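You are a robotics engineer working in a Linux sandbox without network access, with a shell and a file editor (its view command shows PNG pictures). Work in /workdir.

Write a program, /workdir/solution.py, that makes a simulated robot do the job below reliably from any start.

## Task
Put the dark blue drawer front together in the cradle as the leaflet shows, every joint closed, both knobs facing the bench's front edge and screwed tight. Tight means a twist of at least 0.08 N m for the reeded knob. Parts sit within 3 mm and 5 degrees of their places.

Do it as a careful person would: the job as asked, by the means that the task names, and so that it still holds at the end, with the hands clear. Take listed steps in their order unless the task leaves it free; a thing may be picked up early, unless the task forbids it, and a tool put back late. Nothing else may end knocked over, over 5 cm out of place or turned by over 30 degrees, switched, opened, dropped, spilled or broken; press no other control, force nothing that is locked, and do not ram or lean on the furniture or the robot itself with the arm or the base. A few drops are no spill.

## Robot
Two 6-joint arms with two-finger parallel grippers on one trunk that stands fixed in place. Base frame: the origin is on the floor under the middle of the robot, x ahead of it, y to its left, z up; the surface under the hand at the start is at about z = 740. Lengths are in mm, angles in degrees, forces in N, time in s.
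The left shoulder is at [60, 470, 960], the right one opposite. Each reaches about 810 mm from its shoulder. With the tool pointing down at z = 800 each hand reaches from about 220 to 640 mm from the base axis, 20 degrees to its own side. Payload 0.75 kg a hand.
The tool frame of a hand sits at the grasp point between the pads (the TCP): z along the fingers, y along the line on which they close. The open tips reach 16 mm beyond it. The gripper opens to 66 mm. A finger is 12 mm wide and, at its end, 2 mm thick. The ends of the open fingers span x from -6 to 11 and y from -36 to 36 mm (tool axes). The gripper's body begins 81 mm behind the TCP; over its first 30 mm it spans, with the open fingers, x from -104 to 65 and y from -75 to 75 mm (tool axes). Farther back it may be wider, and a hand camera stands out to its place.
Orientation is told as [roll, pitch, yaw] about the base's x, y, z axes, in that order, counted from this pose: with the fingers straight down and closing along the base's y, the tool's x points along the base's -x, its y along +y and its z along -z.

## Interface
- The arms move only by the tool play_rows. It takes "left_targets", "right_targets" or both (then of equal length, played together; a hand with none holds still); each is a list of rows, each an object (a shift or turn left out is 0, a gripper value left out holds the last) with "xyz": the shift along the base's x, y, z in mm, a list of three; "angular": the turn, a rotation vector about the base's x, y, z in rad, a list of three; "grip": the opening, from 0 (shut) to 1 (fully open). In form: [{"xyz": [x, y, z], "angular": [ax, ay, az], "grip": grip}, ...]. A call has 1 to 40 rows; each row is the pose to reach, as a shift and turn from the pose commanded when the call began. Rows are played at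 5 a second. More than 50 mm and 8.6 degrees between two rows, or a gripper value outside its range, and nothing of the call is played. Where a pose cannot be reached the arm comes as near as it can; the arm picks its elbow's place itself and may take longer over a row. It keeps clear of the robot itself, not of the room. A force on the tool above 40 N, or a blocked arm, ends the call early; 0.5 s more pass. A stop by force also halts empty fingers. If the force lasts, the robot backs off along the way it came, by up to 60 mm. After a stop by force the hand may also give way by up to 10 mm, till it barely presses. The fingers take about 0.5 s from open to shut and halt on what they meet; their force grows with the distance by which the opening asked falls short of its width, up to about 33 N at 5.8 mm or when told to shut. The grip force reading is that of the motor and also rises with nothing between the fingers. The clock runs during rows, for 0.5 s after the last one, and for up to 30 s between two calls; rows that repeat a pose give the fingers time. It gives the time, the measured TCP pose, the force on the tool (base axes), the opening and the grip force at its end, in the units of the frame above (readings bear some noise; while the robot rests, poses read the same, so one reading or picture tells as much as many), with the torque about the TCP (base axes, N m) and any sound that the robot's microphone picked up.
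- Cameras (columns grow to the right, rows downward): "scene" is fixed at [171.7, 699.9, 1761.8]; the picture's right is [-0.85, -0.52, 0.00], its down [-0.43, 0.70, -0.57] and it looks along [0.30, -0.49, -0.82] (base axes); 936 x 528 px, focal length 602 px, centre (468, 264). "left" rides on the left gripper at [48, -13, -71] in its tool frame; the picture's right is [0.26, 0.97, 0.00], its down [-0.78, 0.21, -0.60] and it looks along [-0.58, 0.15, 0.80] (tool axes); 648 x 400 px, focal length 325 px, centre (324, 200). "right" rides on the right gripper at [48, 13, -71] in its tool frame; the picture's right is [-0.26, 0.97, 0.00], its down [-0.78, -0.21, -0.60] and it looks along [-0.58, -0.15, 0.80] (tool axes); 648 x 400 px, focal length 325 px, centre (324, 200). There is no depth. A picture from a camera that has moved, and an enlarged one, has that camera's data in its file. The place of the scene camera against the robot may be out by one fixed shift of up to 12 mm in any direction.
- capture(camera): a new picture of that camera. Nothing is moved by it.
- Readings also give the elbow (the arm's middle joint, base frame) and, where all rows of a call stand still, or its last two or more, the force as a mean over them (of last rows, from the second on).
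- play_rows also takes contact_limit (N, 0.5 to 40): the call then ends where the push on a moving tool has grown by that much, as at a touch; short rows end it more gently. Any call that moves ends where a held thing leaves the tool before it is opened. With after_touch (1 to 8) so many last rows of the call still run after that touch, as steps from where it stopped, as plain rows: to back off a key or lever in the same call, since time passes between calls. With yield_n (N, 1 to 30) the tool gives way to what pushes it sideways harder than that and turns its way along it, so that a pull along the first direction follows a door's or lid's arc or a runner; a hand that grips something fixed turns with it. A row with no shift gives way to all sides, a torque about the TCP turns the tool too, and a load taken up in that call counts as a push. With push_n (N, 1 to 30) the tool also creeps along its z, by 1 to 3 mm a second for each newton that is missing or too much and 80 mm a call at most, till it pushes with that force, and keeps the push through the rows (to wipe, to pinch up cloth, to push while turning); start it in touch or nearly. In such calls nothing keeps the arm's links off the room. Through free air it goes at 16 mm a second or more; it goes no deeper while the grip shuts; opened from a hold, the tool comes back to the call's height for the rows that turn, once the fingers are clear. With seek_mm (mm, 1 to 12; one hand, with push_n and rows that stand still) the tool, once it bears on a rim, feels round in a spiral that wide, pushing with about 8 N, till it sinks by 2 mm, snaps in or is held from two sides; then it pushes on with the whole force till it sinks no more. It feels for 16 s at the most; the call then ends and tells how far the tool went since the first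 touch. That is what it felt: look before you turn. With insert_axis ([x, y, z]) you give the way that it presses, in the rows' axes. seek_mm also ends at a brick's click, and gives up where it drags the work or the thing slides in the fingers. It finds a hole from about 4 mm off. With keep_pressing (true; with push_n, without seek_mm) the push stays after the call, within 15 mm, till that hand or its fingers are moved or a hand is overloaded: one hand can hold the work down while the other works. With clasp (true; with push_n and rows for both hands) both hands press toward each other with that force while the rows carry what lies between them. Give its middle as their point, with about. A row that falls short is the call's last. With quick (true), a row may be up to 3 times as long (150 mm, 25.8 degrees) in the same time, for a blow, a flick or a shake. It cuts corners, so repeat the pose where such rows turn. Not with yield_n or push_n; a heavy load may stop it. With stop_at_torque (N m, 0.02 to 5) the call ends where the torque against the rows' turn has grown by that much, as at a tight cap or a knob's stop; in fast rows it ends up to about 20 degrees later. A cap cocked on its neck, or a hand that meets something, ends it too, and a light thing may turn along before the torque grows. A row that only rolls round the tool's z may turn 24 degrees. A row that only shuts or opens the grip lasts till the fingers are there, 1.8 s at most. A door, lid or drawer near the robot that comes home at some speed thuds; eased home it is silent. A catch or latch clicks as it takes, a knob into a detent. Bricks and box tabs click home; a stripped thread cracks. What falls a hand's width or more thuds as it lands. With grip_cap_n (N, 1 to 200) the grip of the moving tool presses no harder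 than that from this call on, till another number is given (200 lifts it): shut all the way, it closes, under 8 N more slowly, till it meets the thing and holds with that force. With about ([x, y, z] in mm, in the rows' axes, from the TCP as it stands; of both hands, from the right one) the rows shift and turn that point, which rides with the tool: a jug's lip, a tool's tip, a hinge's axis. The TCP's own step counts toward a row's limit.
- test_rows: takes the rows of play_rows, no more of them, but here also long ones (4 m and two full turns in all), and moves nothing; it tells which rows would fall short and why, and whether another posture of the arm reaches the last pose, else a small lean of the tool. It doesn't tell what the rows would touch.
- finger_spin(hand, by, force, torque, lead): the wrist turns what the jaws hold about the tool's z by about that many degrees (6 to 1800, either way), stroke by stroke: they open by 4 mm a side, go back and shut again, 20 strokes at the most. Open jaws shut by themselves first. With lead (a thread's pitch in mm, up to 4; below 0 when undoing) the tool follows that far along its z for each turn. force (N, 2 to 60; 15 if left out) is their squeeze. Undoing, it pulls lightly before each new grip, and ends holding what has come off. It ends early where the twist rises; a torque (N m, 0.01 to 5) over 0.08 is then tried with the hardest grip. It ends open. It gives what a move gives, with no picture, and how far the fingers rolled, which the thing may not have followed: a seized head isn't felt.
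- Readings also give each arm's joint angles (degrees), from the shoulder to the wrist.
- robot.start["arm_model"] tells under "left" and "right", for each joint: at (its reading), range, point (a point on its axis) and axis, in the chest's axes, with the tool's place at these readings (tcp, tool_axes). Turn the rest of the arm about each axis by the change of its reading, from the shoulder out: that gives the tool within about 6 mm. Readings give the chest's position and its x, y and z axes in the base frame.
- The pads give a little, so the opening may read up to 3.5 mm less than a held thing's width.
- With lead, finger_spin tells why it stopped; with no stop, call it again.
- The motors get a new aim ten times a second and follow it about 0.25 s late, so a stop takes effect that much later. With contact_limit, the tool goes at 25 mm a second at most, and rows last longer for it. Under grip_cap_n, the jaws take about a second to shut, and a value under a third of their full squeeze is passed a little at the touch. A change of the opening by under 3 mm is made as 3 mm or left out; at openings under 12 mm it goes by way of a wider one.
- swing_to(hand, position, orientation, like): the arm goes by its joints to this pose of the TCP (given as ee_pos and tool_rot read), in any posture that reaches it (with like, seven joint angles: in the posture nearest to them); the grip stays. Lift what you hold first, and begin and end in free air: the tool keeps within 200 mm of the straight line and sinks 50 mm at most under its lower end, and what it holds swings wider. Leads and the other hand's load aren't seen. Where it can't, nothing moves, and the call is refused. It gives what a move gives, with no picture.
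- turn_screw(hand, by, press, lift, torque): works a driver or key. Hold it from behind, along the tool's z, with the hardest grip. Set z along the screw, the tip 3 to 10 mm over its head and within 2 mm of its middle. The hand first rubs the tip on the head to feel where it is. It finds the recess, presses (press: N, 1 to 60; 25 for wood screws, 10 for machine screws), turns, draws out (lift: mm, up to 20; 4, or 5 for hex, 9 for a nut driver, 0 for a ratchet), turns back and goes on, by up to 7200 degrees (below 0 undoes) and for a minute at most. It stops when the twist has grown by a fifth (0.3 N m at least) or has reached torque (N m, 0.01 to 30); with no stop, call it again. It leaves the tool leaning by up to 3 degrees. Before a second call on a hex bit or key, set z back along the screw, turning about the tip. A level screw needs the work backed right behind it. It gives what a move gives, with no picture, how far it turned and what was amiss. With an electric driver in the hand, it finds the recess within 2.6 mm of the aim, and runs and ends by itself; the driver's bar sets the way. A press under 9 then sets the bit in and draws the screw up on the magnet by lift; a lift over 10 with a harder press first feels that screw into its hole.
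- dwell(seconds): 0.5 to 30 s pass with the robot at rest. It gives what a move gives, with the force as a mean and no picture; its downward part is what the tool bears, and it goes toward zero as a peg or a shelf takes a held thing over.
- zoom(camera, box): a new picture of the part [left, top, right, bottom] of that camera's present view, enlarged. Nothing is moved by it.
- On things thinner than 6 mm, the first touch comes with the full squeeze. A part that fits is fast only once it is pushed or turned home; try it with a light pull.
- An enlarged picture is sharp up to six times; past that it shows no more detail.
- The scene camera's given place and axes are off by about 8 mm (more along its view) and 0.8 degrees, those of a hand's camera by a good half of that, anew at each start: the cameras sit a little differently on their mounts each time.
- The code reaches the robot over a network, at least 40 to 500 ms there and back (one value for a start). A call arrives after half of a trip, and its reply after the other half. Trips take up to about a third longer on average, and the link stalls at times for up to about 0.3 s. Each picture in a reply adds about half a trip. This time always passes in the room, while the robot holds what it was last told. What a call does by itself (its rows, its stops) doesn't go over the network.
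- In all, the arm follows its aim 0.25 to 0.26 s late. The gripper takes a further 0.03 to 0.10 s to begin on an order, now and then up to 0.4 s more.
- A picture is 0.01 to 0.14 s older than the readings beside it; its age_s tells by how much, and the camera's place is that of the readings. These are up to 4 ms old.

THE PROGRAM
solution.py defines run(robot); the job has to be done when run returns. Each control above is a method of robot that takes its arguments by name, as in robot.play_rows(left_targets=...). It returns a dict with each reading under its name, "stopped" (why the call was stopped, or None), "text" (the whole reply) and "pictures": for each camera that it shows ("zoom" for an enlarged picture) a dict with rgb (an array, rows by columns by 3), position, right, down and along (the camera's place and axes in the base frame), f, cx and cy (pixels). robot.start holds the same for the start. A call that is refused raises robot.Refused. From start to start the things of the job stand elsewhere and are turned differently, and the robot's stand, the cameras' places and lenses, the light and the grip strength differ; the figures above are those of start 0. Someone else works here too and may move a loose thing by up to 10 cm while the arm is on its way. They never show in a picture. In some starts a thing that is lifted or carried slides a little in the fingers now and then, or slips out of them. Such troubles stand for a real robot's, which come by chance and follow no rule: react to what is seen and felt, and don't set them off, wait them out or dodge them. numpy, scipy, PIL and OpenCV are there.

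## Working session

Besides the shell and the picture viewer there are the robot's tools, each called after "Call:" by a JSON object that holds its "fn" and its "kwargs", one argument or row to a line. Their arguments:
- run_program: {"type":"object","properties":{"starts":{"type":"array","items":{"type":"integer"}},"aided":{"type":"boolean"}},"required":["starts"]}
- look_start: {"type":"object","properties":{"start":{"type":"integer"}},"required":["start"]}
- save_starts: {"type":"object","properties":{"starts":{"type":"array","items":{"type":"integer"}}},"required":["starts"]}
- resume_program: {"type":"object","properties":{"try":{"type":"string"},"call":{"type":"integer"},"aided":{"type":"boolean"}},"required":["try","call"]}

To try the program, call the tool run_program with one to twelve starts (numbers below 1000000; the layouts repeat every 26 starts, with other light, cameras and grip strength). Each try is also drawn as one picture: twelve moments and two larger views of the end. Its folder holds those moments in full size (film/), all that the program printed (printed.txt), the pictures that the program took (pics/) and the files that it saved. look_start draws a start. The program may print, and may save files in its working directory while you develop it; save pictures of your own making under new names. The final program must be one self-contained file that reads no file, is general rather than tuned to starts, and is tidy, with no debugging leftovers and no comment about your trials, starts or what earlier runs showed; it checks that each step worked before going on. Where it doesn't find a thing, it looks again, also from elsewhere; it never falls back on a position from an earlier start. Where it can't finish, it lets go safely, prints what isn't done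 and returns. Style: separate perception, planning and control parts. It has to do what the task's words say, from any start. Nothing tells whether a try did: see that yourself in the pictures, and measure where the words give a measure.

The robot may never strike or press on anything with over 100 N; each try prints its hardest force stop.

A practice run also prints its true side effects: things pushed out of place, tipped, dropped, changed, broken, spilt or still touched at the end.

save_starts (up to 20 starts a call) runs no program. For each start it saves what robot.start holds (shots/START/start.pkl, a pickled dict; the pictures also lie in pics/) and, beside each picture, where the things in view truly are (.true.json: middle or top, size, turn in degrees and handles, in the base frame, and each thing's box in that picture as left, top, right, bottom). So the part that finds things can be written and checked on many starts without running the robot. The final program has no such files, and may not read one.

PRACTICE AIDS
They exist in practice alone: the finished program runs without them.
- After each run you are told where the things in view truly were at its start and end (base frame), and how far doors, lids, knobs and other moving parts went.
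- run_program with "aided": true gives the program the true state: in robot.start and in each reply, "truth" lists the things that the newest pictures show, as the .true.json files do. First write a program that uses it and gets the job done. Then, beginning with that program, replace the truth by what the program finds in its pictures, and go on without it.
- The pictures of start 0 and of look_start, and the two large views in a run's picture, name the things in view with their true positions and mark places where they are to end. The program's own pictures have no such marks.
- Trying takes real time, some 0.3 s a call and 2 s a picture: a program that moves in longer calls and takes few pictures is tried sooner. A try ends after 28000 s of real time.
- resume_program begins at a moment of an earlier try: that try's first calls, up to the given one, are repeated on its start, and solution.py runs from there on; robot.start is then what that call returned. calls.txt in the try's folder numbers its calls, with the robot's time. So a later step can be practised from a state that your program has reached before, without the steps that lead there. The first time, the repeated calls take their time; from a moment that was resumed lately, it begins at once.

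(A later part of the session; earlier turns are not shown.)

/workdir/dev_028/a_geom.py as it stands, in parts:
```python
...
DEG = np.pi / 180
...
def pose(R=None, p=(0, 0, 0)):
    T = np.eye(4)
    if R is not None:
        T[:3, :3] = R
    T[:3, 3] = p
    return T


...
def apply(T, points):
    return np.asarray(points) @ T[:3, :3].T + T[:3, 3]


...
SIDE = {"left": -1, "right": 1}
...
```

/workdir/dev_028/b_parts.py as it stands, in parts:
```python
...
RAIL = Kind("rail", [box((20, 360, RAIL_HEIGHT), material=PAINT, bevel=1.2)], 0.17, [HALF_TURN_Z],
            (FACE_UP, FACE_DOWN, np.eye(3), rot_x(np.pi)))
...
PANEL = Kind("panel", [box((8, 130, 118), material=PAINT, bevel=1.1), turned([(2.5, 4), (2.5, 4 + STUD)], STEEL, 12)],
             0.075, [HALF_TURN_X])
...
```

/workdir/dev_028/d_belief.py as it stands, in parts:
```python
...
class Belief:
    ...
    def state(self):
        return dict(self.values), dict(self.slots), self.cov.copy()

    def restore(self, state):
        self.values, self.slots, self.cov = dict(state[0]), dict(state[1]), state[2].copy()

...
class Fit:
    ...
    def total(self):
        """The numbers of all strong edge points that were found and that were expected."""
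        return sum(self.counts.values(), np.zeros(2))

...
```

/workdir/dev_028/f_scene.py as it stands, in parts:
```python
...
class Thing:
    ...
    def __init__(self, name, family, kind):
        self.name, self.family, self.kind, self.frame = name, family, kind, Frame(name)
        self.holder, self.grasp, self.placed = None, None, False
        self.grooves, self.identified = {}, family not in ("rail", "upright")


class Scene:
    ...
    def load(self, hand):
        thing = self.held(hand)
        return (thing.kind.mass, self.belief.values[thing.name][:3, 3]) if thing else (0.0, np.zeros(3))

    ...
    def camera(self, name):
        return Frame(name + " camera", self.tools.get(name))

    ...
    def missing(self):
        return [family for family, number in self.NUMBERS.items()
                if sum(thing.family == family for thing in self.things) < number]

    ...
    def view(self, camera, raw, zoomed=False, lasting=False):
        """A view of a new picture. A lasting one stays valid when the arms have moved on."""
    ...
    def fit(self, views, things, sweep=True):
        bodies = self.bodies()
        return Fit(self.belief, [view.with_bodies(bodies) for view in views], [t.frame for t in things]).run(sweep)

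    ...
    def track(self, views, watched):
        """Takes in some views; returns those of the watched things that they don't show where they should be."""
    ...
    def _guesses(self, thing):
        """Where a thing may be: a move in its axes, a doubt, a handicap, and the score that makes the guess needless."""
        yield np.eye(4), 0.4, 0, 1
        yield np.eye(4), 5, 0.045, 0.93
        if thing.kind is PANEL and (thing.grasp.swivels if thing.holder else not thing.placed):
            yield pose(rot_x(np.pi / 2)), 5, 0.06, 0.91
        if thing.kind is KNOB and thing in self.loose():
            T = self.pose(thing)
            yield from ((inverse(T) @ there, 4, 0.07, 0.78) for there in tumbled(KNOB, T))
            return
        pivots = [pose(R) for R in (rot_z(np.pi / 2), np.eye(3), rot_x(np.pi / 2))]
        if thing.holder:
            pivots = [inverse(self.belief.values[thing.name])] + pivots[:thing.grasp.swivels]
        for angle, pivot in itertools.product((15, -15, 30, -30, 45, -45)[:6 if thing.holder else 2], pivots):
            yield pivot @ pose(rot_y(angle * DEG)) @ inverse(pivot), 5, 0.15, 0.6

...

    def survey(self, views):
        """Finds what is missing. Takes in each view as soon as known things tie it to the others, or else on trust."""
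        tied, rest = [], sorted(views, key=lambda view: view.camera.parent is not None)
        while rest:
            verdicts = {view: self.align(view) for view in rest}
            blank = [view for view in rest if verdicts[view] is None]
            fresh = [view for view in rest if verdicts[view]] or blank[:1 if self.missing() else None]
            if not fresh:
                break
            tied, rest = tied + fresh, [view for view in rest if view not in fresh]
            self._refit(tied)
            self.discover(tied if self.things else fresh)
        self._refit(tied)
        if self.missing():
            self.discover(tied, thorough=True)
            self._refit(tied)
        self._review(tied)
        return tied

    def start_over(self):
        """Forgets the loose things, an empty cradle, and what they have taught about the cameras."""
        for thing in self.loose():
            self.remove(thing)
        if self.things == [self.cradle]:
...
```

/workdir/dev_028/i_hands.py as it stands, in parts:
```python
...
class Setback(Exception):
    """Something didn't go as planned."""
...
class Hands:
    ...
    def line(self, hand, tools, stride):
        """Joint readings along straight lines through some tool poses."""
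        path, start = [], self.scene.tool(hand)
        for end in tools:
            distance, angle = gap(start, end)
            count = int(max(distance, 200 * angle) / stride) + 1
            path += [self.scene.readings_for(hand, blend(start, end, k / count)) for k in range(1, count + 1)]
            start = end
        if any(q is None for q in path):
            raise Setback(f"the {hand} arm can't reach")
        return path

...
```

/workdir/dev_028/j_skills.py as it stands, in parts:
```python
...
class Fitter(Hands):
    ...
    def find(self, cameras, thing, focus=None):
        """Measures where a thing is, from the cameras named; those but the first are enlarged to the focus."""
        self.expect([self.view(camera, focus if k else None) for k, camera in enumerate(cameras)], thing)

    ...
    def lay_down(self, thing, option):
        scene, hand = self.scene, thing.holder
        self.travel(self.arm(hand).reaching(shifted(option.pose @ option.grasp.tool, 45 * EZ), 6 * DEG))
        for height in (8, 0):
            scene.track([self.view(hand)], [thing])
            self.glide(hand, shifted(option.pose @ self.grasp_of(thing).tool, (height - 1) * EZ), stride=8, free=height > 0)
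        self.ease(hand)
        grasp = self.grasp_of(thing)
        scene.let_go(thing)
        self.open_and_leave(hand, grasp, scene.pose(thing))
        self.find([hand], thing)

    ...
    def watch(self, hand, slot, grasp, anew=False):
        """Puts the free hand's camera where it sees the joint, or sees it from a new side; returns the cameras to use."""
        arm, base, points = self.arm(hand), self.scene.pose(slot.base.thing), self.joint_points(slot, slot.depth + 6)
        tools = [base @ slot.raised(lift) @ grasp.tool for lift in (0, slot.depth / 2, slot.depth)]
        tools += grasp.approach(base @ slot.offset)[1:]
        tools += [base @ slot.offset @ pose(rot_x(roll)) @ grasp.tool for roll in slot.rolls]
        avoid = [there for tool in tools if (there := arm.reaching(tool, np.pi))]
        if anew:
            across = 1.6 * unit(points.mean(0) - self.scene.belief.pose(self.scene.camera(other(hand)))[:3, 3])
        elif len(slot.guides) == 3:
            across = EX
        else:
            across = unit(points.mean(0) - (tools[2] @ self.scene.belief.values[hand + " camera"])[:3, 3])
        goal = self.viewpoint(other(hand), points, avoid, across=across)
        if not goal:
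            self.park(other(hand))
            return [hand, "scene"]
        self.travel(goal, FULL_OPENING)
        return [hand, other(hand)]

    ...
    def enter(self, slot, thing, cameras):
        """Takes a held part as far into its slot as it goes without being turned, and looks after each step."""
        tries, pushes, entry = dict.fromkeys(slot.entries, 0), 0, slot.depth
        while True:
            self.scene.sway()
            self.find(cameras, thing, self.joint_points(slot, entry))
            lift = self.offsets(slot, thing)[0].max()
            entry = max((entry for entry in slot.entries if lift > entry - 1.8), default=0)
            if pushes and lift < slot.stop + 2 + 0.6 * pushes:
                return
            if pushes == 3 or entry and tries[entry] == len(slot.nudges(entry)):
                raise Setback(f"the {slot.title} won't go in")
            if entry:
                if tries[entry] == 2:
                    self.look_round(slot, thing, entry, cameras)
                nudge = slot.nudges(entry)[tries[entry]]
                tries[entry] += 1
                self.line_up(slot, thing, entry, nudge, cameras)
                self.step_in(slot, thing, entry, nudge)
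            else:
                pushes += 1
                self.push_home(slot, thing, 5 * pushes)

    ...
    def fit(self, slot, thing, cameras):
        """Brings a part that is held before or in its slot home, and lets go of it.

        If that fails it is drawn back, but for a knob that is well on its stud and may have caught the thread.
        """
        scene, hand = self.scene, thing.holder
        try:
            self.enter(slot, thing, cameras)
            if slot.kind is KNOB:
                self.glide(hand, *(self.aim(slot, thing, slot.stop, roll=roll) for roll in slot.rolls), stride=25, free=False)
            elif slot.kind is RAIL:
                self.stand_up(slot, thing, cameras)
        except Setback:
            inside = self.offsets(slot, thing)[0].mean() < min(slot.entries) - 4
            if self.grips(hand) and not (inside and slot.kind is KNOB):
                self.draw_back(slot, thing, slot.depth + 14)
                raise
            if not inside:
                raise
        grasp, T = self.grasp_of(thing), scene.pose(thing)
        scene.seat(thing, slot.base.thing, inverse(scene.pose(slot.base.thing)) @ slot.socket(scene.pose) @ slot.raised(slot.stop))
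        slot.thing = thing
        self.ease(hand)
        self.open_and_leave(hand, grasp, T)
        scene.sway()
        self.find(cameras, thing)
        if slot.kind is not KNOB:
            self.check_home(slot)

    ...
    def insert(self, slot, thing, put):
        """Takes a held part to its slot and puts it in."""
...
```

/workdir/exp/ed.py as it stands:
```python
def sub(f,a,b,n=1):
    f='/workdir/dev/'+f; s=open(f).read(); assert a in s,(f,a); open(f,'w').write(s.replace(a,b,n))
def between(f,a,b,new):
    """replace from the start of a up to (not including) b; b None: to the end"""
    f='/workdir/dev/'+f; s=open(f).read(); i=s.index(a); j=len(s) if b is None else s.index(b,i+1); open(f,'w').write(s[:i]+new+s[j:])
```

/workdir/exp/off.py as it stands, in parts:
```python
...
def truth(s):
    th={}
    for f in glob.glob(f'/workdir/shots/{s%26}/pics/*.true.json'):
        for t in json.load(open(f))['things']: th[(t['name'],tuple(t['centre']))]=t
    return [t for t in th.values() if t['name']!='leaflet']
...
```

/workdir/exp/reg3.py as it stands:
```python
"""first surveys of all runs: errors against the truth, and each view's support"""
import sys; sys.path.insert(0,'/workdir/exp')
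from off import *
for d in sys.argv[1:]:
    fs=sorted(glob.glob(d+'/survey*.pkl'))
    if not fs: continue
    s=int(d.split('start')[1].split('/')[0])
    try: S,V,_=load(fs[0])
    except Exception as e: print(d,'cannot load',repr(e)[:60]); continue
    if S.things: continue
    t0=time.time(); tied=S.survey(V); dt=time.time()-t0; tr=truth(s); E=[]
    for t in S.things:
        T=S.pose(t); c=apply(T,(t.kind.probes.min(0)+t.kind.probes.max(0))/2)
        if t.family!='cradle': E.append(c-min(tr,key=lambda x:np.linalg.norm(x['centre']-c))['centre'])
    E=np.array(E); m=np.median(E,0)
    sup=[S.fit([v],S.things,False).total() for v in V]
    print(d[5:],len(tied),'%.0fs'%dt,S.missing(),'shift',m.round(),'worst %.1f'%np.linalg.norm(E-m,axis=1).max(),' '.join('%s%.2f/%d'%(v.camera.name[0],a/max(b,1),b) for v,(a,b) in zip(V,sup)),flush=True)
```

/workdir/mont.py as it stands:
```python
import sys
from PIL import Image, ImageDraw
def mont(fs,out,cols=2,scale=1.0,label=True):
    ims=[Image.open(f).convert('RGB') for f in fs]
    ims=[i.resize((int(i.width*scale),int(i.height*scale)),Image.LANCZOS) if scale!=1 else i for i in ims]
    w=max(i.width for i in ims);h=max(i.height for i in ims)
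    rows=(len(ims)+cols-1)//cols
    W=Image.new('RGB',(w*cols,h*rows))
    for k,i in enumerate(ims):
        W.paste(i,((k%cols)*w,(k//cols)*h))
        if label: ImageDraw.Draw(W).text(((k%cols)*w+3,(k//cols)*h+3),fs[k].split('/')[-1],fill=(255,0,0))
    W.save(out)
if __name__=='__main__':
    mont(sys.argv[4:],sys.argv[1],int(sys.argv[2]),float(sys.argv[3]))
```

```bash
cd /workdir && grep -n -E "SETBACK|PICK|INSERT|LAY|PASS|!" runs/028_start54/log.txt | cut -c1-200 | head -60; grep -E "look panel" runs/028_start54/log.txt | grep -E "/(8|9)[0-9]\.[0-9] " | cut -c1-200; echo; grep -E "look panel" runs/02[68]_*/log.txt | grep -E "/(8|9)[0-9]\.[0-9] " | cut -c1-200
```

```text
5:[16 36] PICK panel 31 left w5 at[-23.  -5.   0.] z[ 0.8  0.6 -0. ] x[ 0.6 -0.8  0. ] cost 7.2 q [ 47.  50.  63. -11.  35.  25.] None
10:[24 50] LAY panel 31 [515.7 504.1 744. ] cost 1.1
15:[34 72] PICK rail 26 right w20 at[ 0. -4. 12.] z[ 0.   0.3 -1. ] x[0.  1.  0.3] cost 1.3 q [ 51.  42.  76.  11.  50. 133.] bottom rail
20:[42 87] INSERT bottom rail right cost 0.8 q [ 44.  54.  48.  10.  66. 131.]
67:[120 169] PICK upright 37 left w45 at[-7.  0. -8.] z[0.9 0.  0.5] x[-0.5  0.   0.9] cost 0.3 q [ 4. 36. 92. 35. 46. 89.] left stile
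72:[129 190] INSERT left stile left cost 0.0 q [ 55.  24. 110. -94.  48. 128.]
97:[158 230] PICK upright 18 left w45 at[-10.   0.  -1.] z[ 1.   0.  -0.3] x[0.3 0.  1. ] cost 2.0 q [ 37.  19. 119. -15.  53. 142.] right stile
102:[167 246] PASS upright 18 w20 at[ -0.  -4. -34.] z[0. 0. 1.] x[0. 1. 0.] cost 0.4 [346.9   7.7 897.5]
109:[185 275] INSERT right stile right cost 0.0 q [ 36.  31.  69.  -2.  77. 126.]
146:[238 328] PICK upright 13 left w45 at[-8.  0.  6.] z[ 1.   0.  -0.3] x[-0.3  0.  -1. ] cost 0.7 q [ 17.  25. 108.  20.  48.  80.] muntin
151:[247 346] INSERT muntin left cost 0.6 q [ 66.  50.  71. -89.  64. 117.]
181:[284 398] PICK panel 47 right w5 at[-21.  -0.   6.] z[ 1.   0.  -0.3] x[-0.3  0.  -1. ] cost 0.2 q [ 19.  17. 118.  -6.  50. -53.] right panel
185:[293 415]   ! play_rows stopped in row 1 (right hand): the force on the tool passed its limit at 46 N (the readings are from after the stop); the commanded pose is now the measured one | stops so 
188:[296 419] INSERT right panel right cost 0.1 q [ 63.  22.  98. -92.  60. 115.]
221:[336 476] PICK panel 31 left w5 at[-21.  -0.  -6.] z[1.  0.  0.3] x[-0.3  0.   1. ] cost 0.2 q [-9. 41. 76.  7. 76. 21.] left panel
226:[345 493] INSERT left panel left cost 0.1 q [ 64.  25.  92. -88.  61. 114.]
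276:[408 572] SETBACK Setback('the panel is turned otherwise than it seemed to be') ['fill', 'deliver', 'insert', 'fit', 'enter', 'find', 'expect']
278:[409 573] INSERT left panel left cost 1.1 q [  63.   24.  106. -114.   62. -149.]
280:[414 592] SETBACK Setback('the panel is turned otherwise than it seemed to be') ['deliver', 'insert', 'find', 'expect']
282:[415 594] INSERT left panel left cost 0.3 q [ 65.  27.  92. -92.  67. 105.]
313:[450 645] SETBACK Setback('the panel is turned otherwise than it seemed to be') ['deliver', 'insert', 'fit', 'enter', 'find', 'expect']
315:[451 646] LAY panel 31 [366.6 314.3 744. ] cost 0.6
317:[454 660]   ! play_rows stopped in row 17 (left hand): the held thing left the tool; the commanded pose is now the measured one | stops so far: 1, the hardest at 46 N stopped in row 17 (left hand)
318:[454 660] SETBACK Lost("the panel isn't where it should be") ['deliver', 'move_aside', 'lay_down', 'glide', 'follow']
322:[470 688] PICK panel 70 left w5 at[-21.  -0.   6.] z[ 1.   0.  -0.3] x[-0.3  0.  -1. ] cost 0.2 q [ 25.  24. 107.   2.  63.   9.] left panel
327:[478 700] INSERT left panel left cost 0.1 q [ 64.  25.  92. -90.  62. 115.]
357:[510 748] SETBACK Setback('the panel is turned otherwise than it seemed to be') ['fill', 'deliver', 'insert', 'fit', 'enter', 'find', 'expect']
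359:[511 749] LAY panel 70 [529.8 302.7 744. ] cost 0.9
361:[515 768]   ! play_rows stopped in row 31 (left hand): the force on the tool passed its limit at 40 N (the readings are from after the stop); the commanded pose is now the measured one | stops so 
362:[515 768] SETBACK Setback('the arm was stopped: stopped in row 31 (left hand): the force on the tool passed its limit at 40 N (t ['deliver', 'move_aside', 'lay_down', 'glide', 'follow']
364:[516 770] INSERT left panel left cost 0.1 q [ 64.  23.  94. -87.  59. 115.]
413:[592 863] PICK rail 28 left w45 at[ -8. -35.  -0.] z[0.9 0.3 0. ] x[-0.3  0.9  0. ] cost 3.4 q [ 56.  36.  89.  17.  39. 132.] top rail
418:[600 875] PASS rail 28 w20 at[  0.  -1. -14.] z[ 0.  -0.5  0.9] x[0.  0.9 0.5] cost 0.9 [381.7   4.4 897.6]
424:[618 911] INSERT top rail right cost 0.2 q [ 41.  43.  42.  22.  74. -51.]
463:[678 982] PICK knob 74 right w30 at[-30.   2.   1.] z[ 0.9 -0.3 -0.2] x[0.3 0.8 0.5] cost 0.3 q [ 13.  35.  89. -25.  56.  96.] right knob
468:[687 1001] INSERT right knob right cost 0.2 q [ 66.  34. 101. -90.  63. -48.]
594:[856 1266] PICK knob 21 left w30 at[-30.  -3.   0.] z[ 0.9  0.3 -0. ] x[ 0.3 -0.9  0. ] cost 0.3 q [ 16.  23. 110. -21.  58. 130.] left knob
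599:[865 1281] INSERT left knob left cost 0.2 q [  64.   32.  114. -124.   58.   33.]
[407 566]     look panel 31 d2.7/91.6 231/261 33/44 34/46 41/44   ERR [ 0.6 -1.2 -1.3]
[414 592]     look panel 31 d1.8/91.5 10/10 12/50 50/56 50/52   ERR [-2.   0.1 -2.1]
[449 639]     look panel 31 d4.3/86.4 106/152 4/10 5/12 8/10   ERR [-1.2 -1.2  0.6]
[453 655]     look panel 31 d1.1/94.6 3/4 30/52 34/57 50/51   ERR [-2.4  0.9  0.9]
[509 742]     look panel 70 d4.4/91.7 50/57 4/9 6/7 7/9   ERR [-3.3 -2.6 -7. ]
[514 761]     look panel 70 d4.7/89.4 37/39 27/56 50/57 54/55   ERR [-1.5  2.9 -0. ]

runs/028_start52/log.txt:[185 443]     look panel 24 d16.7/88.2 18/46 0/35 22/66 47/69 40/70 6/66 1/44 23/66 36/71 24/64   ERR [ 11.  -13.1   9.9]
runs/028_start52/log.txt:[188 452]     look panel 24 d15.6/91.8 37/67 43/82 40/81 64/72   ERR [ 0.1 -1.2  0.2]
runs/028_start54/log.txt:[407 566]     look panel 31 d2.7/91.6 231/261 33/44 34/46 41/44   ERR [ 0.6 -1.2 -1.3]
runs/028_start54/log.txt:[414 592]     look panel 31 d1.8/91.5 10/10 12/50 50/56 50/52   ERR [-2.   0.1 -2.1]
runs/028_start54/log.txt:[449 639]     look panel 31 d4.3/86.4 106/152 4/10 5/12 8/10   ERR [-1.2 -1.2  0.6]
runs/028_start54/log.txt:[453 655]     look panel 31 d1.1/94.6 3/4 30/52 34/57 50/51   ERR [-2.4  0.9  0.9]
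runs/028_start54/log.txt:[509 742]     look panel 70 d4.4/91.7 50/57 4/9 6/7 7/9   ERR [-3.3 -2.6 -7. ]
runs/028_start54/log.txt:[514 761]     look panel 70 d4.7/89.4 37/39 27/56 50/57 54/55   ERR [-1.5  2.9 -0. ]
```

```bash
cd /workdir && cat > /tmp/e1.py <<'EOF'
import sys; sys.path.insert(0,'/workdir/exp')
from ed import *
sub('f_scene.py','''self.grooves, self.identified = {}, family not in ("rail", "upright")''','''self.grooves, self.identified = {}, family in ("cradle", "knob")''')
sub('f_scene.py','''        if thing.kind is PANEL and (thing.grasp.swivels if thing.holder else not thing.placed):
''','''        if thing.kind is PANEL and not thing.identified and (not thing.holder or thing.grasp.swivels):
''')
sub('j_skills.py','''            entry = max((entry for entry in slot.entries if lift > entry - 1.8), default=0)
''','''            entry = max((entry for entry in slot.entries if lift > entry - 1.8), default=0)
            thing.identified |= entry < slot.depth
''')
sub('j_skills.py','''            scene.track([self.view(hand)], [thing])
''','''            with contextlib.suppress(Lost):
                self.find([hand], thing)
''')
sub('i_hands.py','''        if any(q is None for q in path):
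            raise Setback(f"the {hand} arm can't reach")
''','''        if any(q is None for q in path) or np.abs(np.diff([self.arms.q[hand]] + path, axis=0)).max() > 30 * DEG:
            raise Setback(f"the {hand} arm can't reach")
''')
EOF
python3 /tmp/e1.py; sed -n 1,30p dev/a_geom.py; time python3 exp/reg3.py runs/028_start52 runs/028_start53; cat exp/s1.py
```

```text
"""Puts a frame-and-panel drawer front together in its cradle and screws both knobs on.

The file has five parts: geometry, the models of things and robot, perception, planning and
control. Lengths are in mm and angles in radians; a pose is a 4 x 4 matrix.
"""
import os

os.environ.setdefault("OPENBLAS_NUM_THREADS", "1")

import functools
import itertools

import cv2
import numpy as np
from scipy.spatial import ConvexHull
from scipy.spatial.distance import cdist

cv2.setNumThreads(1)

# ======================================================================================
# Geometry
# ======================================================================================

DEG = np.pi / 180
EX, EY, EZ = np.eye(3)


def unit(v):
    v = np.asarray(v, float)
    return v / np.linalg.norm(v, axis=-1, keepdims=True)
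028_start52 8 24s [] shift [-2. 21.  0.] worst 39.4 s0.98/149 l0.76/71 r0.97/35 l0.86/177 r0.98/144 s0.72/206 l0.79/312 r0.98/287
028_start53 8 4s [] shift [5. 0. 0.] worst 5.4 s0.91/310 l0.96/46 r0.96/55 l0.95/141 r0.96/170 s0.91/284 l0.94/230 r0.97/264
import sys; sys.path.insert(0,'/workdir/exp')
from off import *
S,V,_=load(sys.argv[1]); s=int(sys.argv[1].split('start')[1].split('/')[0])
old=Scene._try
def tr(self,views,family,kind,T,sl):
    t0=time.time(); r=old(self,views,family,kind,T,sl)
    if sys.argv[2] in ('v',family): print('  try',len(views),family,sl,T[:3,3].round(),T[:3,0].round(1),'->',r[2][:3,3].round(),r[2][:3,0].round(2),r[2][2,:3].round(2),'%.2f'%r[0],'%.1fs'%(time.time()-t0))
    return r
if len(sys.argv)>2: Scene._try=tr
t0=time.time(); tied=S.survey(V); print(len(tied),len(V),'%.1fs'%(time.time()-t0),compare(S,s),S.missing())
f=S.fit(tied,S.things,False); print([(t.name,'%.2f/%d'%f.support(t.frame)) for t in S.things])
sheet([draw(S,[v]) for v in V],3)
real	0m29.383s
user	0m28.871s
sys	0m0.403s
```

```bash
cd /workdir && cat > /tmp/e1.py <<'EOF'
import sys; sys.path.insert(0,'/workdir/exp')
from ed import *
sub('a_geom.py','import functools\n','import contextlib\nimport functools\n')
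between('f_scene.py','    def survey(self, views):','        while rest:','''    def survey(self, views):
        """Finds what is missing and returns the views that agree. In an empty scene, each camera leads till all agree."""
        if self.things:
            return self._take_in(views, "scene")
        start, best = self.belief.state(), (-1,)
        for lead in ("scene", *SIDE):
            self.things = []
            self.belief.restore(start)
            tied = self._take_in(views if lead == "scene" else views[::-1], lead)
            totals = [self.fit([view], self.things, False).total() for view in views]
            score = min([found / expected for found, expected in totals if expected > 100], default=0)
            if score - 0.03 * len(self.missing()) > best[0]:
                best = (score - 0.03 * len(self.missing()) + 0.03, tied, self.things, self.belief.state())
            if score > 0.85:
                break
        self.things = best[2]
        self.belief.restore(best[3])
        return best[1]

    def _take_in(self, views, lead):
        """Takes in each view as soon as known things tie it to the others, or else on trust, those of one camera first."""
        tied, rest = [], sorted(views, key=lambda view: view.camera.name != lead + " camera")
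''')
EOF
python3 /tmp/e1.py; cat > exp/reg4.py <<'EOF'
"""first surveys with each lead"""
import sys; sys.path.insert(0,'/workdir/exp')
from off import *
for d in sys.argv[1:]:
  fs=sorted(glob.glob(d+'/survey*.pkl'))
  s=int(d.split('start')[1].split('/')[0])
  for lead in ('scene','left','right'):
    S,V,_=load(fs[0])
    t0=time.time(); tied=S._take_in(V if lead=='scene' else V[::-1],lead); dt=time.time()-t0; tr=truth(s); E=[]
    for t in S.things:
        T=S.pose(t); c=apply(T,(t.kind.probes.min(0)+t.kind.probes.max(0))/2)
        if t.family!='cradle': E.append(c-min(tr,key=lambda x:np.linalg.norm(x['centre']-c))['centre'])
    E=np.array(E); m=np.median(E,0)
    sup=[S.fit([v],S.things,False).total() for v in V]
    print(d[5:],lead,len(tied),'%.0fs'%dt,S.missing(),'shift',m.round(),'worst %.1f'%np.linalg.norm(E-m,axis=1).max(),' '.join('%s%.2f/%d'%(v.camera.name[0],a/max(b,1),b) for v,(a,b) in zip(V,sup)),flush=True)
EOF
(python3 exp/reg4.py runs/028_start52 runs/028_start53 runs/028_start54 runs/028_start55 runs/028_start56 runs/028_start57 > /tmp/r1.txt &  python3 exp/reg4.py runs/028_start58 runs/028_start60 runs/028_start62 runs/028_start65 runs/028_start75 runs/028_start76 > /tmp/r2.txt; wait); cat /tmp/r1.txt /tmp/r2.txt
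```

```text
028_start52 scene 8 26s [] shift [-2. 21.  0.] worst 39.4 s0.98/149 l0.76/71 r0.97/35 l0.86/177 r0.98/144 s0.72/206 l0.79/312 r0.98/287
028_start52 left 8 7s [] shift [-0.  1.  0.] worst 2.4 s0.96/181 l0.93/68 r0.97/35 l0.95/168 r0.98/145 s0.93/207 l0.99/305 r0.99/286
028_start52 right 8 8s [] shift [ 0.  1. -0.] worst 2.3 s0.96/179 l0.91/68 r0.97/35 l0.94/169 r0.96/146 s0.93/207 l0.99/307 r0.99/288
028_start53 scene 8 4s [] shift [5. 0. 0.] worst 5.4 s0.91/310 l0.96/46 r0.96/55 l0.95/141 r0.96/170 s0.91/284 l0.94/230 r0.97/264
028_start53 left 8 6s [] shift [5. 1. 0.] worst 5.2 s0.91/312 l0.93/46 r0.96/55 l0.96/140 r0.95/171 s0.92/286 l0.94/230 r0.97/263
028_start53 right 8 7s [] shift [ 6.  1. -0.] worst 5.1 s0.91/309 l0.93/46 r0.95/56 l0.96/140 r0.95/173 s0.92/286 l0.94/232 r0.97/263
028_start54 scene 8 10s [] shift [ 4. -5. -0.] worst 2.7 s0.89/81 l0.95/81 r0.95/66 l0.96/138 r0.94/136 s0.96/271 l0.97/229 r0.97/316
028_start54 left 8 7s [] shift [ 5. -4.  0.] worst 3.0 s0.86/74 l0.96/82 r0.96/67 l0.97/136 r0.95/133 s0.96/267 l0.97/229 r0.97/316
028_start54 right 8 8s [] shift [ 5. -3.  0.] worst 3.6 s0.85/74 l0.96/82 r0.96/67 l0.97/136 r0.96/134 s0.96/267 l0.97/229 r0.97/316
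028_start55 scene 8 6s [] shift [ 1. -0.  0.] worst 2.1 s0.95/176 l0.95/74 r0.96/52 l0.95/175 r0.99/138 s0.96/121 l0.98/211 r1.00/254
028_start55 left 8 6s [] shift [1. 1. 0.] worst 2.1 s0.95/174 l0.96/73 r1.00/54 l0.95/176 r0.99/138 s0.97/119 l0.98/211 r0.99/254
028_start55 right 8 6s [] shift [-0. -0.  0.] worst 2.4 s0.95/174 l0.97/73 r0.98/55 l0.95/172 r0.99/137 s0.96/122 l0.98/212 r1.00/252
028_start56 scene 8 7s [] shift [-2. -1.  0.] worst 3.2 s0.94/116 l0.98/106 r0.93/56 l0.95/212 r0.95/128 s0.96/208 l0.99/240 r0.94/231
028_start56 left 8 10s [] shift [-3. -4. -0.] worst 4.2 s0.91/111 l0.98/105 r0.69/58 l0.96/215 r0.97/117 s0.96/206 l0.99/243 r0.93/232
028_start56 right 8 6s [] shift [-0. -1.  0.] worst 3.1 s0.95/119 l0.98/106 r0.91/54 l0.95/181 r0.95/129 s0.97/207 l0.99/239 r0.94/234
028_start57 scene 8 10s [] shift [ 4. -1.  0.] worst 4.7 s0.95/43 l0.91/105 r0.88/25 l0.96/180 r0.96/126 s0.93/198 l0.98/314 r0.99/267
028_start57 left 8 7s [] shift [3. 0. 0.] worst 4.6 s0.98/44 l0.92/106 r0.87/23 l0.96/183 r0.96/120 s0.95/199 l0.97/319 r0.99/267
028_start57 right 8 7s [] shift [ 3. -1.  0.] worst 4.6 s0.95/43 l0.91/105 r0.92/25 l0.96/179 r0.96/126 s0.94/198 l0.98/317 r0.99/267
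028_start58 scene 8 10s [] shift [ 9. -2. -0.] worst 2.5 s0.92/191 l0.81/101 r0.96/28 l0.93/165 r0.98/123 s0.94/219 l0.91/218 r0.97/216
028_start58 left 8 9s [] shift [ 8.  2. -0.] worst 2.1 s0.94/190 l0.81/100 r0.97/33 l0.92/163 r0.98/122 s0.95/218 l0.91/217 r0.97/217
028_start58 right 8 10s [] shift [10. -2. -0.] worst 2.5 s0.94/188 l0.81/99 r0.94/32 l0.93/165 r0.98/125 s0.95/218 l0.90/217 r0.97/218
028_start60 scene 8 7s [] shift [-3.  4.  0.] worst 2.1 s0.97/167 l0.91/54 r0.92/48 l0.97/174 r0.97/128 s0.95/165 l0.98/310 r1.00/227
028_start60 left 8 8s [] shift [-2.  1.  0.] worst 1.6 s0.96/169 l0.96/55 r0.98/45 l0.97/173 r0.97/128 s0.94/167 l0.98/311 r1.00/227
028_start60 right 8 8s [] shift [-1.  2.  0.] worst 1.9 s0.96/169 l0.95/56 r0.98/47 l0.95/174 r0.97/127 s0.95/167 l0.98/308 r1.00/227
028_start62 scene 8 13s [] shift [1. 4. 0.] worst 7.1 s0.95/167 l0.91/101 r0.95/38 l0.94/187 r0.95/169 s0.93/147 l0.94/293 r0.98/289
028_start62 left 8 9s [] shift [1. 4. 0.] worst 6.9 s0.96/164 l0.90/100 r1.00/37 l0.94/187 r0.96/170 s0.94/144 l0.94/293 r0.98/309
028_start62 right 8 9s [] shift [-0.  3.  0.] worst 6.9 s0.95/166 l0.91/99 r0.97/36 l0.94/187 r0.96/170 s0.93/145 l0.94/292 r0.98/304
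028_start65 scene 8 6s [] shift [-1.  4.  0.] worst 3.0 s0.94/112 l0.91/56 r0.97/73 l0.98/130 r0.94/181 s0.95/169 l0.95/222 r0.97/267
028_start65 left 8 6s [] shift [-2.  5.  0.] worst 3.2 s0.94/109 l0.93/59 r0.97/74 l0.96/127 r0.96/179 s0.96/171 l0.96/226 r0.97/264
028_start65 right 8 6s [] shift [1. 3. 0.] worst 3.0 s0.95/106 l0.90/58 r0.97/73 l0.96/130 r0.96/180 s0.95/170 l0.95/221 r0.96/265
028_start75 scene 8 11s [] shift [-0. -0.  0.] worst 6.9 s0.94/127 l0.91/95 r0.95/65 l0.94/175 r0.97/144 s0.98/124 l0.95/284 r0.98/253
028_start75 left 8 12s [] shift [2. 1. 0.] worst 6.9 s0.94/125 l0.91/93 r0.95/65 l0.94/175 r0.99/143 s0.97/122 l0.95/286 r0.99/254
028_start75 right 8 8s [] shift [0. 1. 0.] worst 6.5 s0.95/126 l0.92/92 r0.97/64 l0.94/175 r0.99/144 s0.98/123 l0.95/286 r0.99/253
028_start76 scene 8 12s [] shift [ 0.  7. -0.] worst 6.2 s0.94/34 l0.88/116 r0.96/50 l0.95/216 r0.97/151 s0.95/217 l0.96/301 r0.97/245
028_start76 left 8 8s [] shift [ 0.  4. -0.] worst 5.1 s0.97/33 l0.88/115 r0.94/50 l0.95/216 r0.97/148 s0.95/216 l0.96/302 r0.96/243
028_start76 right 8 26s [] shift [1. 5. 0.] worst 5.3 s0.97/34 l0.89/114 r0.94/50 l0.94/217 r0.96/148 s0.95/215 l0.96/301 r0.96/244
```

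```bash
cd /workdir && cat > /tmp/e1.py <<'EOF'
import sys; sys.path.insert(0,'/workdir/exp')
from ed import *
between('f_scene.py','        start, best = self.belief.state(), (-1,)','    def _take_in(','''        start, results = self.belief.state(), []
        for lead in ("scene", *SIDE):
            self.things = []
            self.belief.restore(start)
            tied = self._take_in(views if lead == "scene" else views[::-1], lead)
            totals = [self.fit([view], self.things, False).total() for view in views]
            agreement = min((found / expected for found, expected in totals if expected > 120), default=0)
            results.append((agreement - 0.03 * len(self.missing()), tied, self.things, self.belief.state()))
            if agreement > 0.85:
                break
        _, tied, self.things, state = max(results, key=lambda result: result[0])
        self.belief.restore(state)
        return tied

''')
EOF
python3 /tmp/e1.py
fs=""
for d in runs/028_start*; do n=$(grep -m1 "STEP top rail" $d/log.txt | sed 's/^\[\([0-9]*\) .*/\1/'); [ -z "$n" ] && continue; f=$(ls $d/look*.jpg | awk -v n=$n '{k=substr($0,length($0)-7,4)+0; if(k<=n) f=$0} END{print f}'); fs="$fs $f"; echo $d $n $(grep -c "STEP top rail" $d/log.txt) $(grep -c "PUSH top rail" $d/log.txt); done; python3 mont.py /tmp/a.png 2 0.62 $fs
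```

```text
runs/028_start52 505 2 1
runs/028_start53 425 12 1
runs/028_start54 636 2 1
runs/028_start55 385 2 2
runs/028_start56 322 3 1
runs/028_start57 404 2 1
runs/028_start58 436 2 2
runs/028_start60 447 2 2
runs/028_start62 394 2 1
runs/028_start75 361 3 1
runs/028_start76 351 2 1
```

View /tmp/a.png

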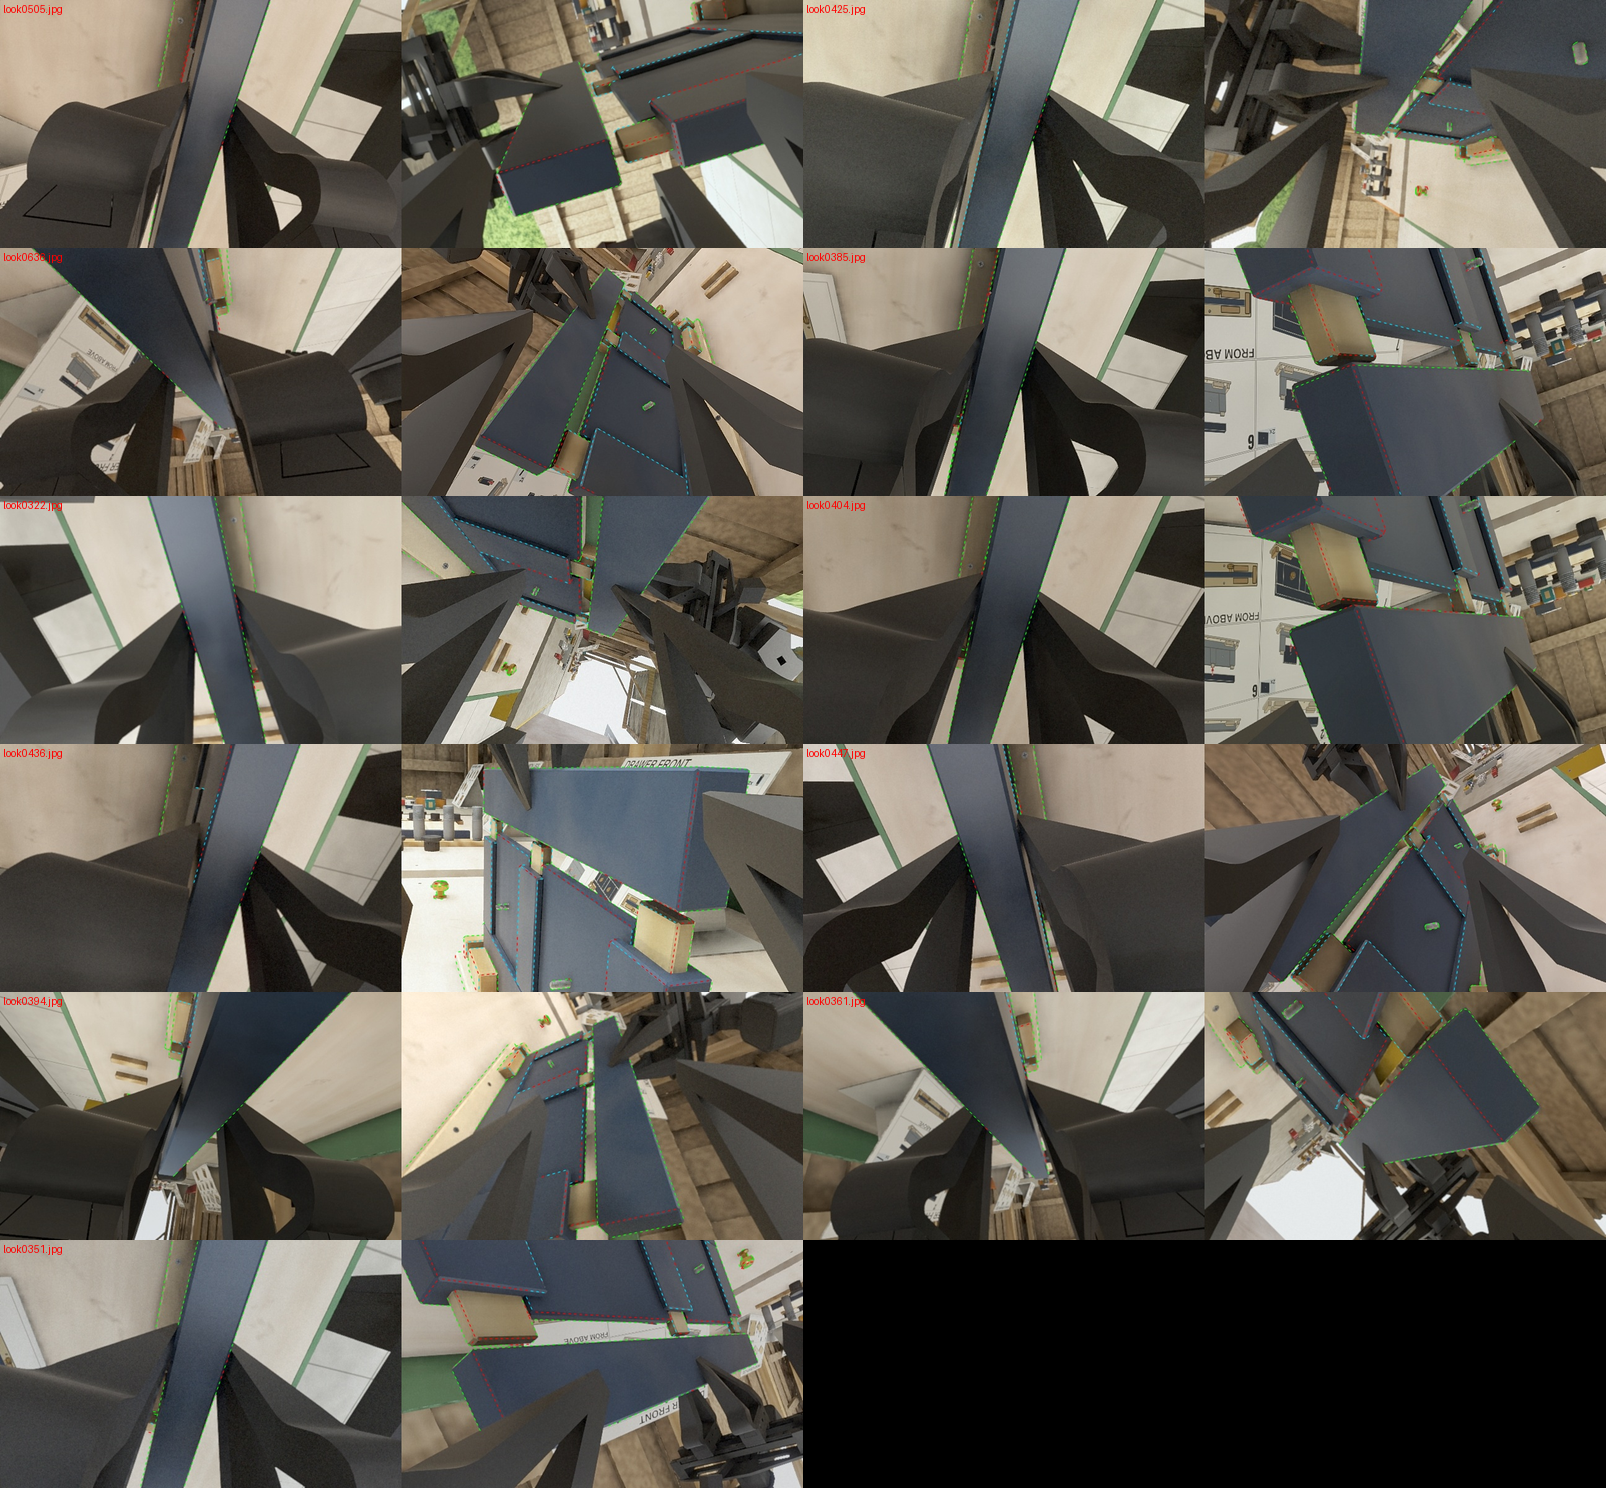

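```bash
cd /workdir && cat > /tmp/e1.py <<'EOF'
import sys; sys.path.insert(0,'/workdir/exp')
from ed import *
sub('j_skills.py','''        if anew:
            across =''','''        if slot.kind is RAIL:
            nearness = SIDE[hand] * points[:, 1]
            points = np.vstack([points] + 5 * [points[nearness > nearness.max() - 8]])
        if anew:
            across =''')
sub('j_skills.py','''        """Puts the free hand's camera where it sees the joint, or sees it from a new side; returns the cameras to use."""
''','''        """Puts the free hand's camera where it sees the joint, or sees it from a new side; returns the cameras to use.

        Of a rail, the near end counts most: only an end tells where the rail is along its length.
        """
''')
EOF
python3 /tmp/e1.py; grep -n -E "SETBACK|PICK|INSERT|LAY|PASS|!" runs/028_start65/log.txt | cut -c1-260 | head -30; grep -h "left the tool" runs/02[4-8]_*/log.txt | cut -c1-120; grep -l "left the tool" runs/02[4-8]_*/log.txt
```

```text
5:[16 29] PICK rail 16 right w20 at[ 0. -4. 12.] z[ 0.   0.3 -1. ] x[0.  1.  0.3] cost 0.2 q [ 42.  32.  93.  15.  46. 121.] bottom rail
10:[24 44] INSERT bottom rail right cost 0.1 q [ 36.  39.  74.  17.  57. 119.]
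35:[59 74] PICK upright 54 left w45 at[-8.  0. -6.] z[1.  0.  0.3] x[-0.3  0.   1. ] cost 0.4 q [23. 43. 75. 17. 61. 89.] left stile
37:[62 85] SETBACK Lost("the upright isn't where it should be") ['fill', 'pick', 'close_on', 'find', 'expect']
42:[80 117] PICK upright 69 left w45 at[-8.  0. -6.] z[1.  0.  0.3] x[-0.3  0.   1. ] cost 0.3 q [18. 38. 85. 17. 58. 81.] left stile
47:[89 134] INSERT left stile left cost 0.2 q [ 64.  41.  89. -96.  62. 128.]
85:[142 179] PICK upright 48 left w45 at[-8.  0.  4.] z[1. 0. 0.] x[ 0.  0. -1.] cost 1.9 q [ 45.  23. 111.  -1.  46. -41.] right stile
90:[150 195] PASS upright 48 w20 at[ -0.  -4. -34.] z[0. 0. 1.] x[0. 1. 0.] cost 0.3 [335.8 -34.9 867.2]
96:[167 224] INSERT right stile right cost 0.0 q [ 26.  22.  83.   0.  75. 117.]
121:[198 258] PICK upright 41 left w45 at[-8.  0.  4.] z[1. 0. 0.] x[ 0.  0. -1.] cost 1.9 q [ 35.  26. 105.  -1.  48. -55.] muntin
126:[206 272] PASS upright 41 w20 at[ -0.  -4. -34.] z[0. 0. 1.] x[0. 1. 0.] cost 0.3 [357.   93.5 865.7]
132:[223 294] INSERT muntin right cost 0.1 q [ 42.  42.  50.  -1.  88. 132.]
158:[254 322] PICK panel 38 right w5 at[-21.  -4.  -4.] z[1.  0.2 0.2] x[-0.3  0.7  0.7] cost 0.1 q [-18.  34.  89.  12.  67.  40.] right panel
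163:[262 337] INSERT right panel right cost 0.1 q [ 59.  16. 111. -94.  69.  80.]
193:[296 376] PICK panel 24 right w5 at[-23.  -2.   1.] z[ 0.9  0.4 -0.2] x[ 0.5 -0.8  0.3] cost 1.2 q [  9.  56.  51.  30.  83. -99.] left panel
198:[305 393] INSERT left panel right cost 0.2 q [  59.   21.  102. -120.   38.   23.]
199:[307 407]   ! play_rows stopped in row 37 (right hand): the held thing left the tool; the commanded pose is now the measured one | heard: thud stopped in row 37 (right hand): the held thing left the tool; the commanded pose is now the measured one
200:[307 407] SETBACK Lost("the panel isn't where it should be") ['fill', 'deliver', 'insert', 'travel', 'follow']
205:[342 462] SETBACK Setback('not found: panel') ['take_stock', 'survey']
210:[376 521] SETBACK Setback('not found: panel') ['take_stock', 'survey']
215:[410 583] SETBACK Setback('not found: panel') ['take_stock', 'survey']
220:[444 643] SETBACK Setback('not found: panel') ['take_stock', 'survey']
225:[478 704] SETBACK Setback('not found: panel') ['take_stock', 'survey']
[1078 1482]   ! play_rows stopped in row 16 (left hand): the held thing left the tool; the commanded pose is now the mea
[1238 1728]   ! play_rows stopped in row 16 (left hand): the held thing left the tool; the commanded pose is now the mea
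[1265 1768]   ! play_rows stopped in row 16 (left hand): the held thing left the tool; the commanded pose is now the mea
[1559 2122]   ! play_rows stopped in row 16 (left hand): the held thing left the tool; the commanded pose is now the mea
[227 284]   ! play_rows stopped in row 6 (left hand): the held thing left the tool; the commanded pose is now the measur
[270 358]   ! play_rows stopped in row 7 (left hand): the held thing left the tool; the commanded pose is now the measur
[695 884]   ! play_rows stopped in row 4 (left hand): the held thing left the tool; the commanded pose is now the measur
[1037 1380]   ! play_rows stopped in row 18 (left hand): the held thing left the tool; the commanded pose is now the mea
[1201 1626]   ! play_rows stopped in row 15 (left hand): the held thing left the tool; the commanded pose is now the mea
[1398 1917]   ! play_rows stopped in row 16 (left hand): the held thing left the tool; the commanded pose is now the mea
[1840 2807]   ! play_rows stopped in row 16 (left hand): the held thing left the tool; the commanded pose is now the mea
[120 169]   ! play_rows stopped in row 6 (left hand): the held thing left the tool; the commanded pose is now the measur
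[454 660]   ! play_rows stopped in row 17 (left hand): the held thing left the tool; the commanded pose is now the measu
[307 407]   ! play_rows stopped in row 37 (right hand): the held thing left the tool; the commanded pose is now the meas
runs/026_start32/log.txt
runs/026_start36/log.txt
runs/026_start39/log.txt
runs/026_start49/log.txt
runs/026_start50/log.txt
runs/028_start53/log.txt
runs/028_start54/log.txt
runs/028_start65/log.txt
```

```bash
cd /workdir && sed -n 303,309p runs/028_start65/calls.txt | cut -c1-400; ls runs/028_start65 | grep -v -E "^look" | head -40; awk -F'[][ ]' '$2>=296 && $2<=345' runs/028_start65/log.txt | cut -c1-330
```

```text
303 390.7 s play_rows
304 392.6 s play_rows
305 392.8 s capture
306 398.4 s play_rows
307 407.4 s play_rows
308 408.4 s play_rows
309 410.9 s play_rows
calls.txt
film
film.png
log.txt
pics
printed.txt
solution.py
state0016_t29.00.pkl
state0059_t73.90.pkl
state0063_t86.30.pkl
state0080_t116.80.pkl
state0142_t178.90.pkl
state0198_t257.80.pkl
state0254_t322.10.pkl
state0296_t375.60.pkl
state0308_t408.40.pkl
state0343_t473.80.pkl
state0377_t533.90.pkl
state0411_t595.20.pkl
state0445_t657.60.pkl
survey0011.pkl
survey0077.pkl
survey0323.pkl
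survey0333.pkl
survey0342.pkl
survey0357.pkl
survey0367.pkl
survey0376.pkl
survey0391.pkl
survey0401.pkl
survey0410.pkl
survey0425.pkl
survey0435.pkl
survey0444.pkl
survey0459.pkl
survey0469.pkl
survey0478.pkl
[296 376] checkpoint
[296 376] PICK panel 24 right w5 at[-23.  -2.   1.] z[ 0.9  0.4 -0.2] x[ 0.5 -0.8  0.3] cost 1.2 q [  9.  56.  51.  30.  83. -99.] left panel
[298 386]     look panel 24 d0.3/0.2 44/46 54/55   ERR [ 0.8 -0.1 -0.1]
[300 387]     look panel 24 d0.1/0.2 47/52 59/59   ERR [ 0.8 -0.3 -0.2]
[305 393]     look panel 24 d0.6/0.1 0/0 26/26   ERR [-0.4  0.2 -2. ]
[305 393]   held w5 at[-23.  -3.   2.] z[ 0.9  0.4 -0.2] x[ 0.5 -0.8  0.3] width 3.4
[305 393] INSERT left panel right cost 0.2 q [  59.   21.  102. -120.   38.   23.]
[307 407]   ! play_rows stopped in row 37 (right hand): the held thing left the tool; the commanded pose is now the measured one | heard: thud stopped in row 37 (right hand): the held thing left the tool; the commanded pose is now the measured one
[307 407] SETBACK Lost("the panel isn't where it should be") ['fill', 'deliver', 'insert', 'travel', 'follow']
[308 408] checkpoint
[323 429] survey tied 8 of 8 ra12[ 317 -151  749] ra16[ 474 -106  774] cr28[ 474 -105  740] kn32[ 449 -346  740] pa38[ 475 -186  845] mu41[ 474 -106  847] st48[ 475 -264  847] kn58[474 338 739] st69[474  53 847] ['panel'] 3s
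[333 443] survey tied 14 of 14 ra12[ 318 -150  749] ra16[ 475 -105  774] cr28[ 476 -104  740] kn32[ 451 -345  740] pa38[ 476 -184  846] mu41[ 475 -105  847] st48[ 476 -262  847] kn58[474 339 739] st69[475  54 847] ['panel'] 7s
[342 462] survey tied 20 of 20 ra12[ 320 -150  749] ra16[ 478 -104  774] cr28[ 478 -103  740] kn32[ 454 -345  740] pa38[ 478 -183  846] mu41[ 477 -103  847] st48[ 478 -261  847] kn58[475 340 739] st69[476  54 847] ['panel'] 10s
[342 462] SETBACK Setback('not found: panel') ['take_stock', 'survey']
[343 474] checkpoint
```

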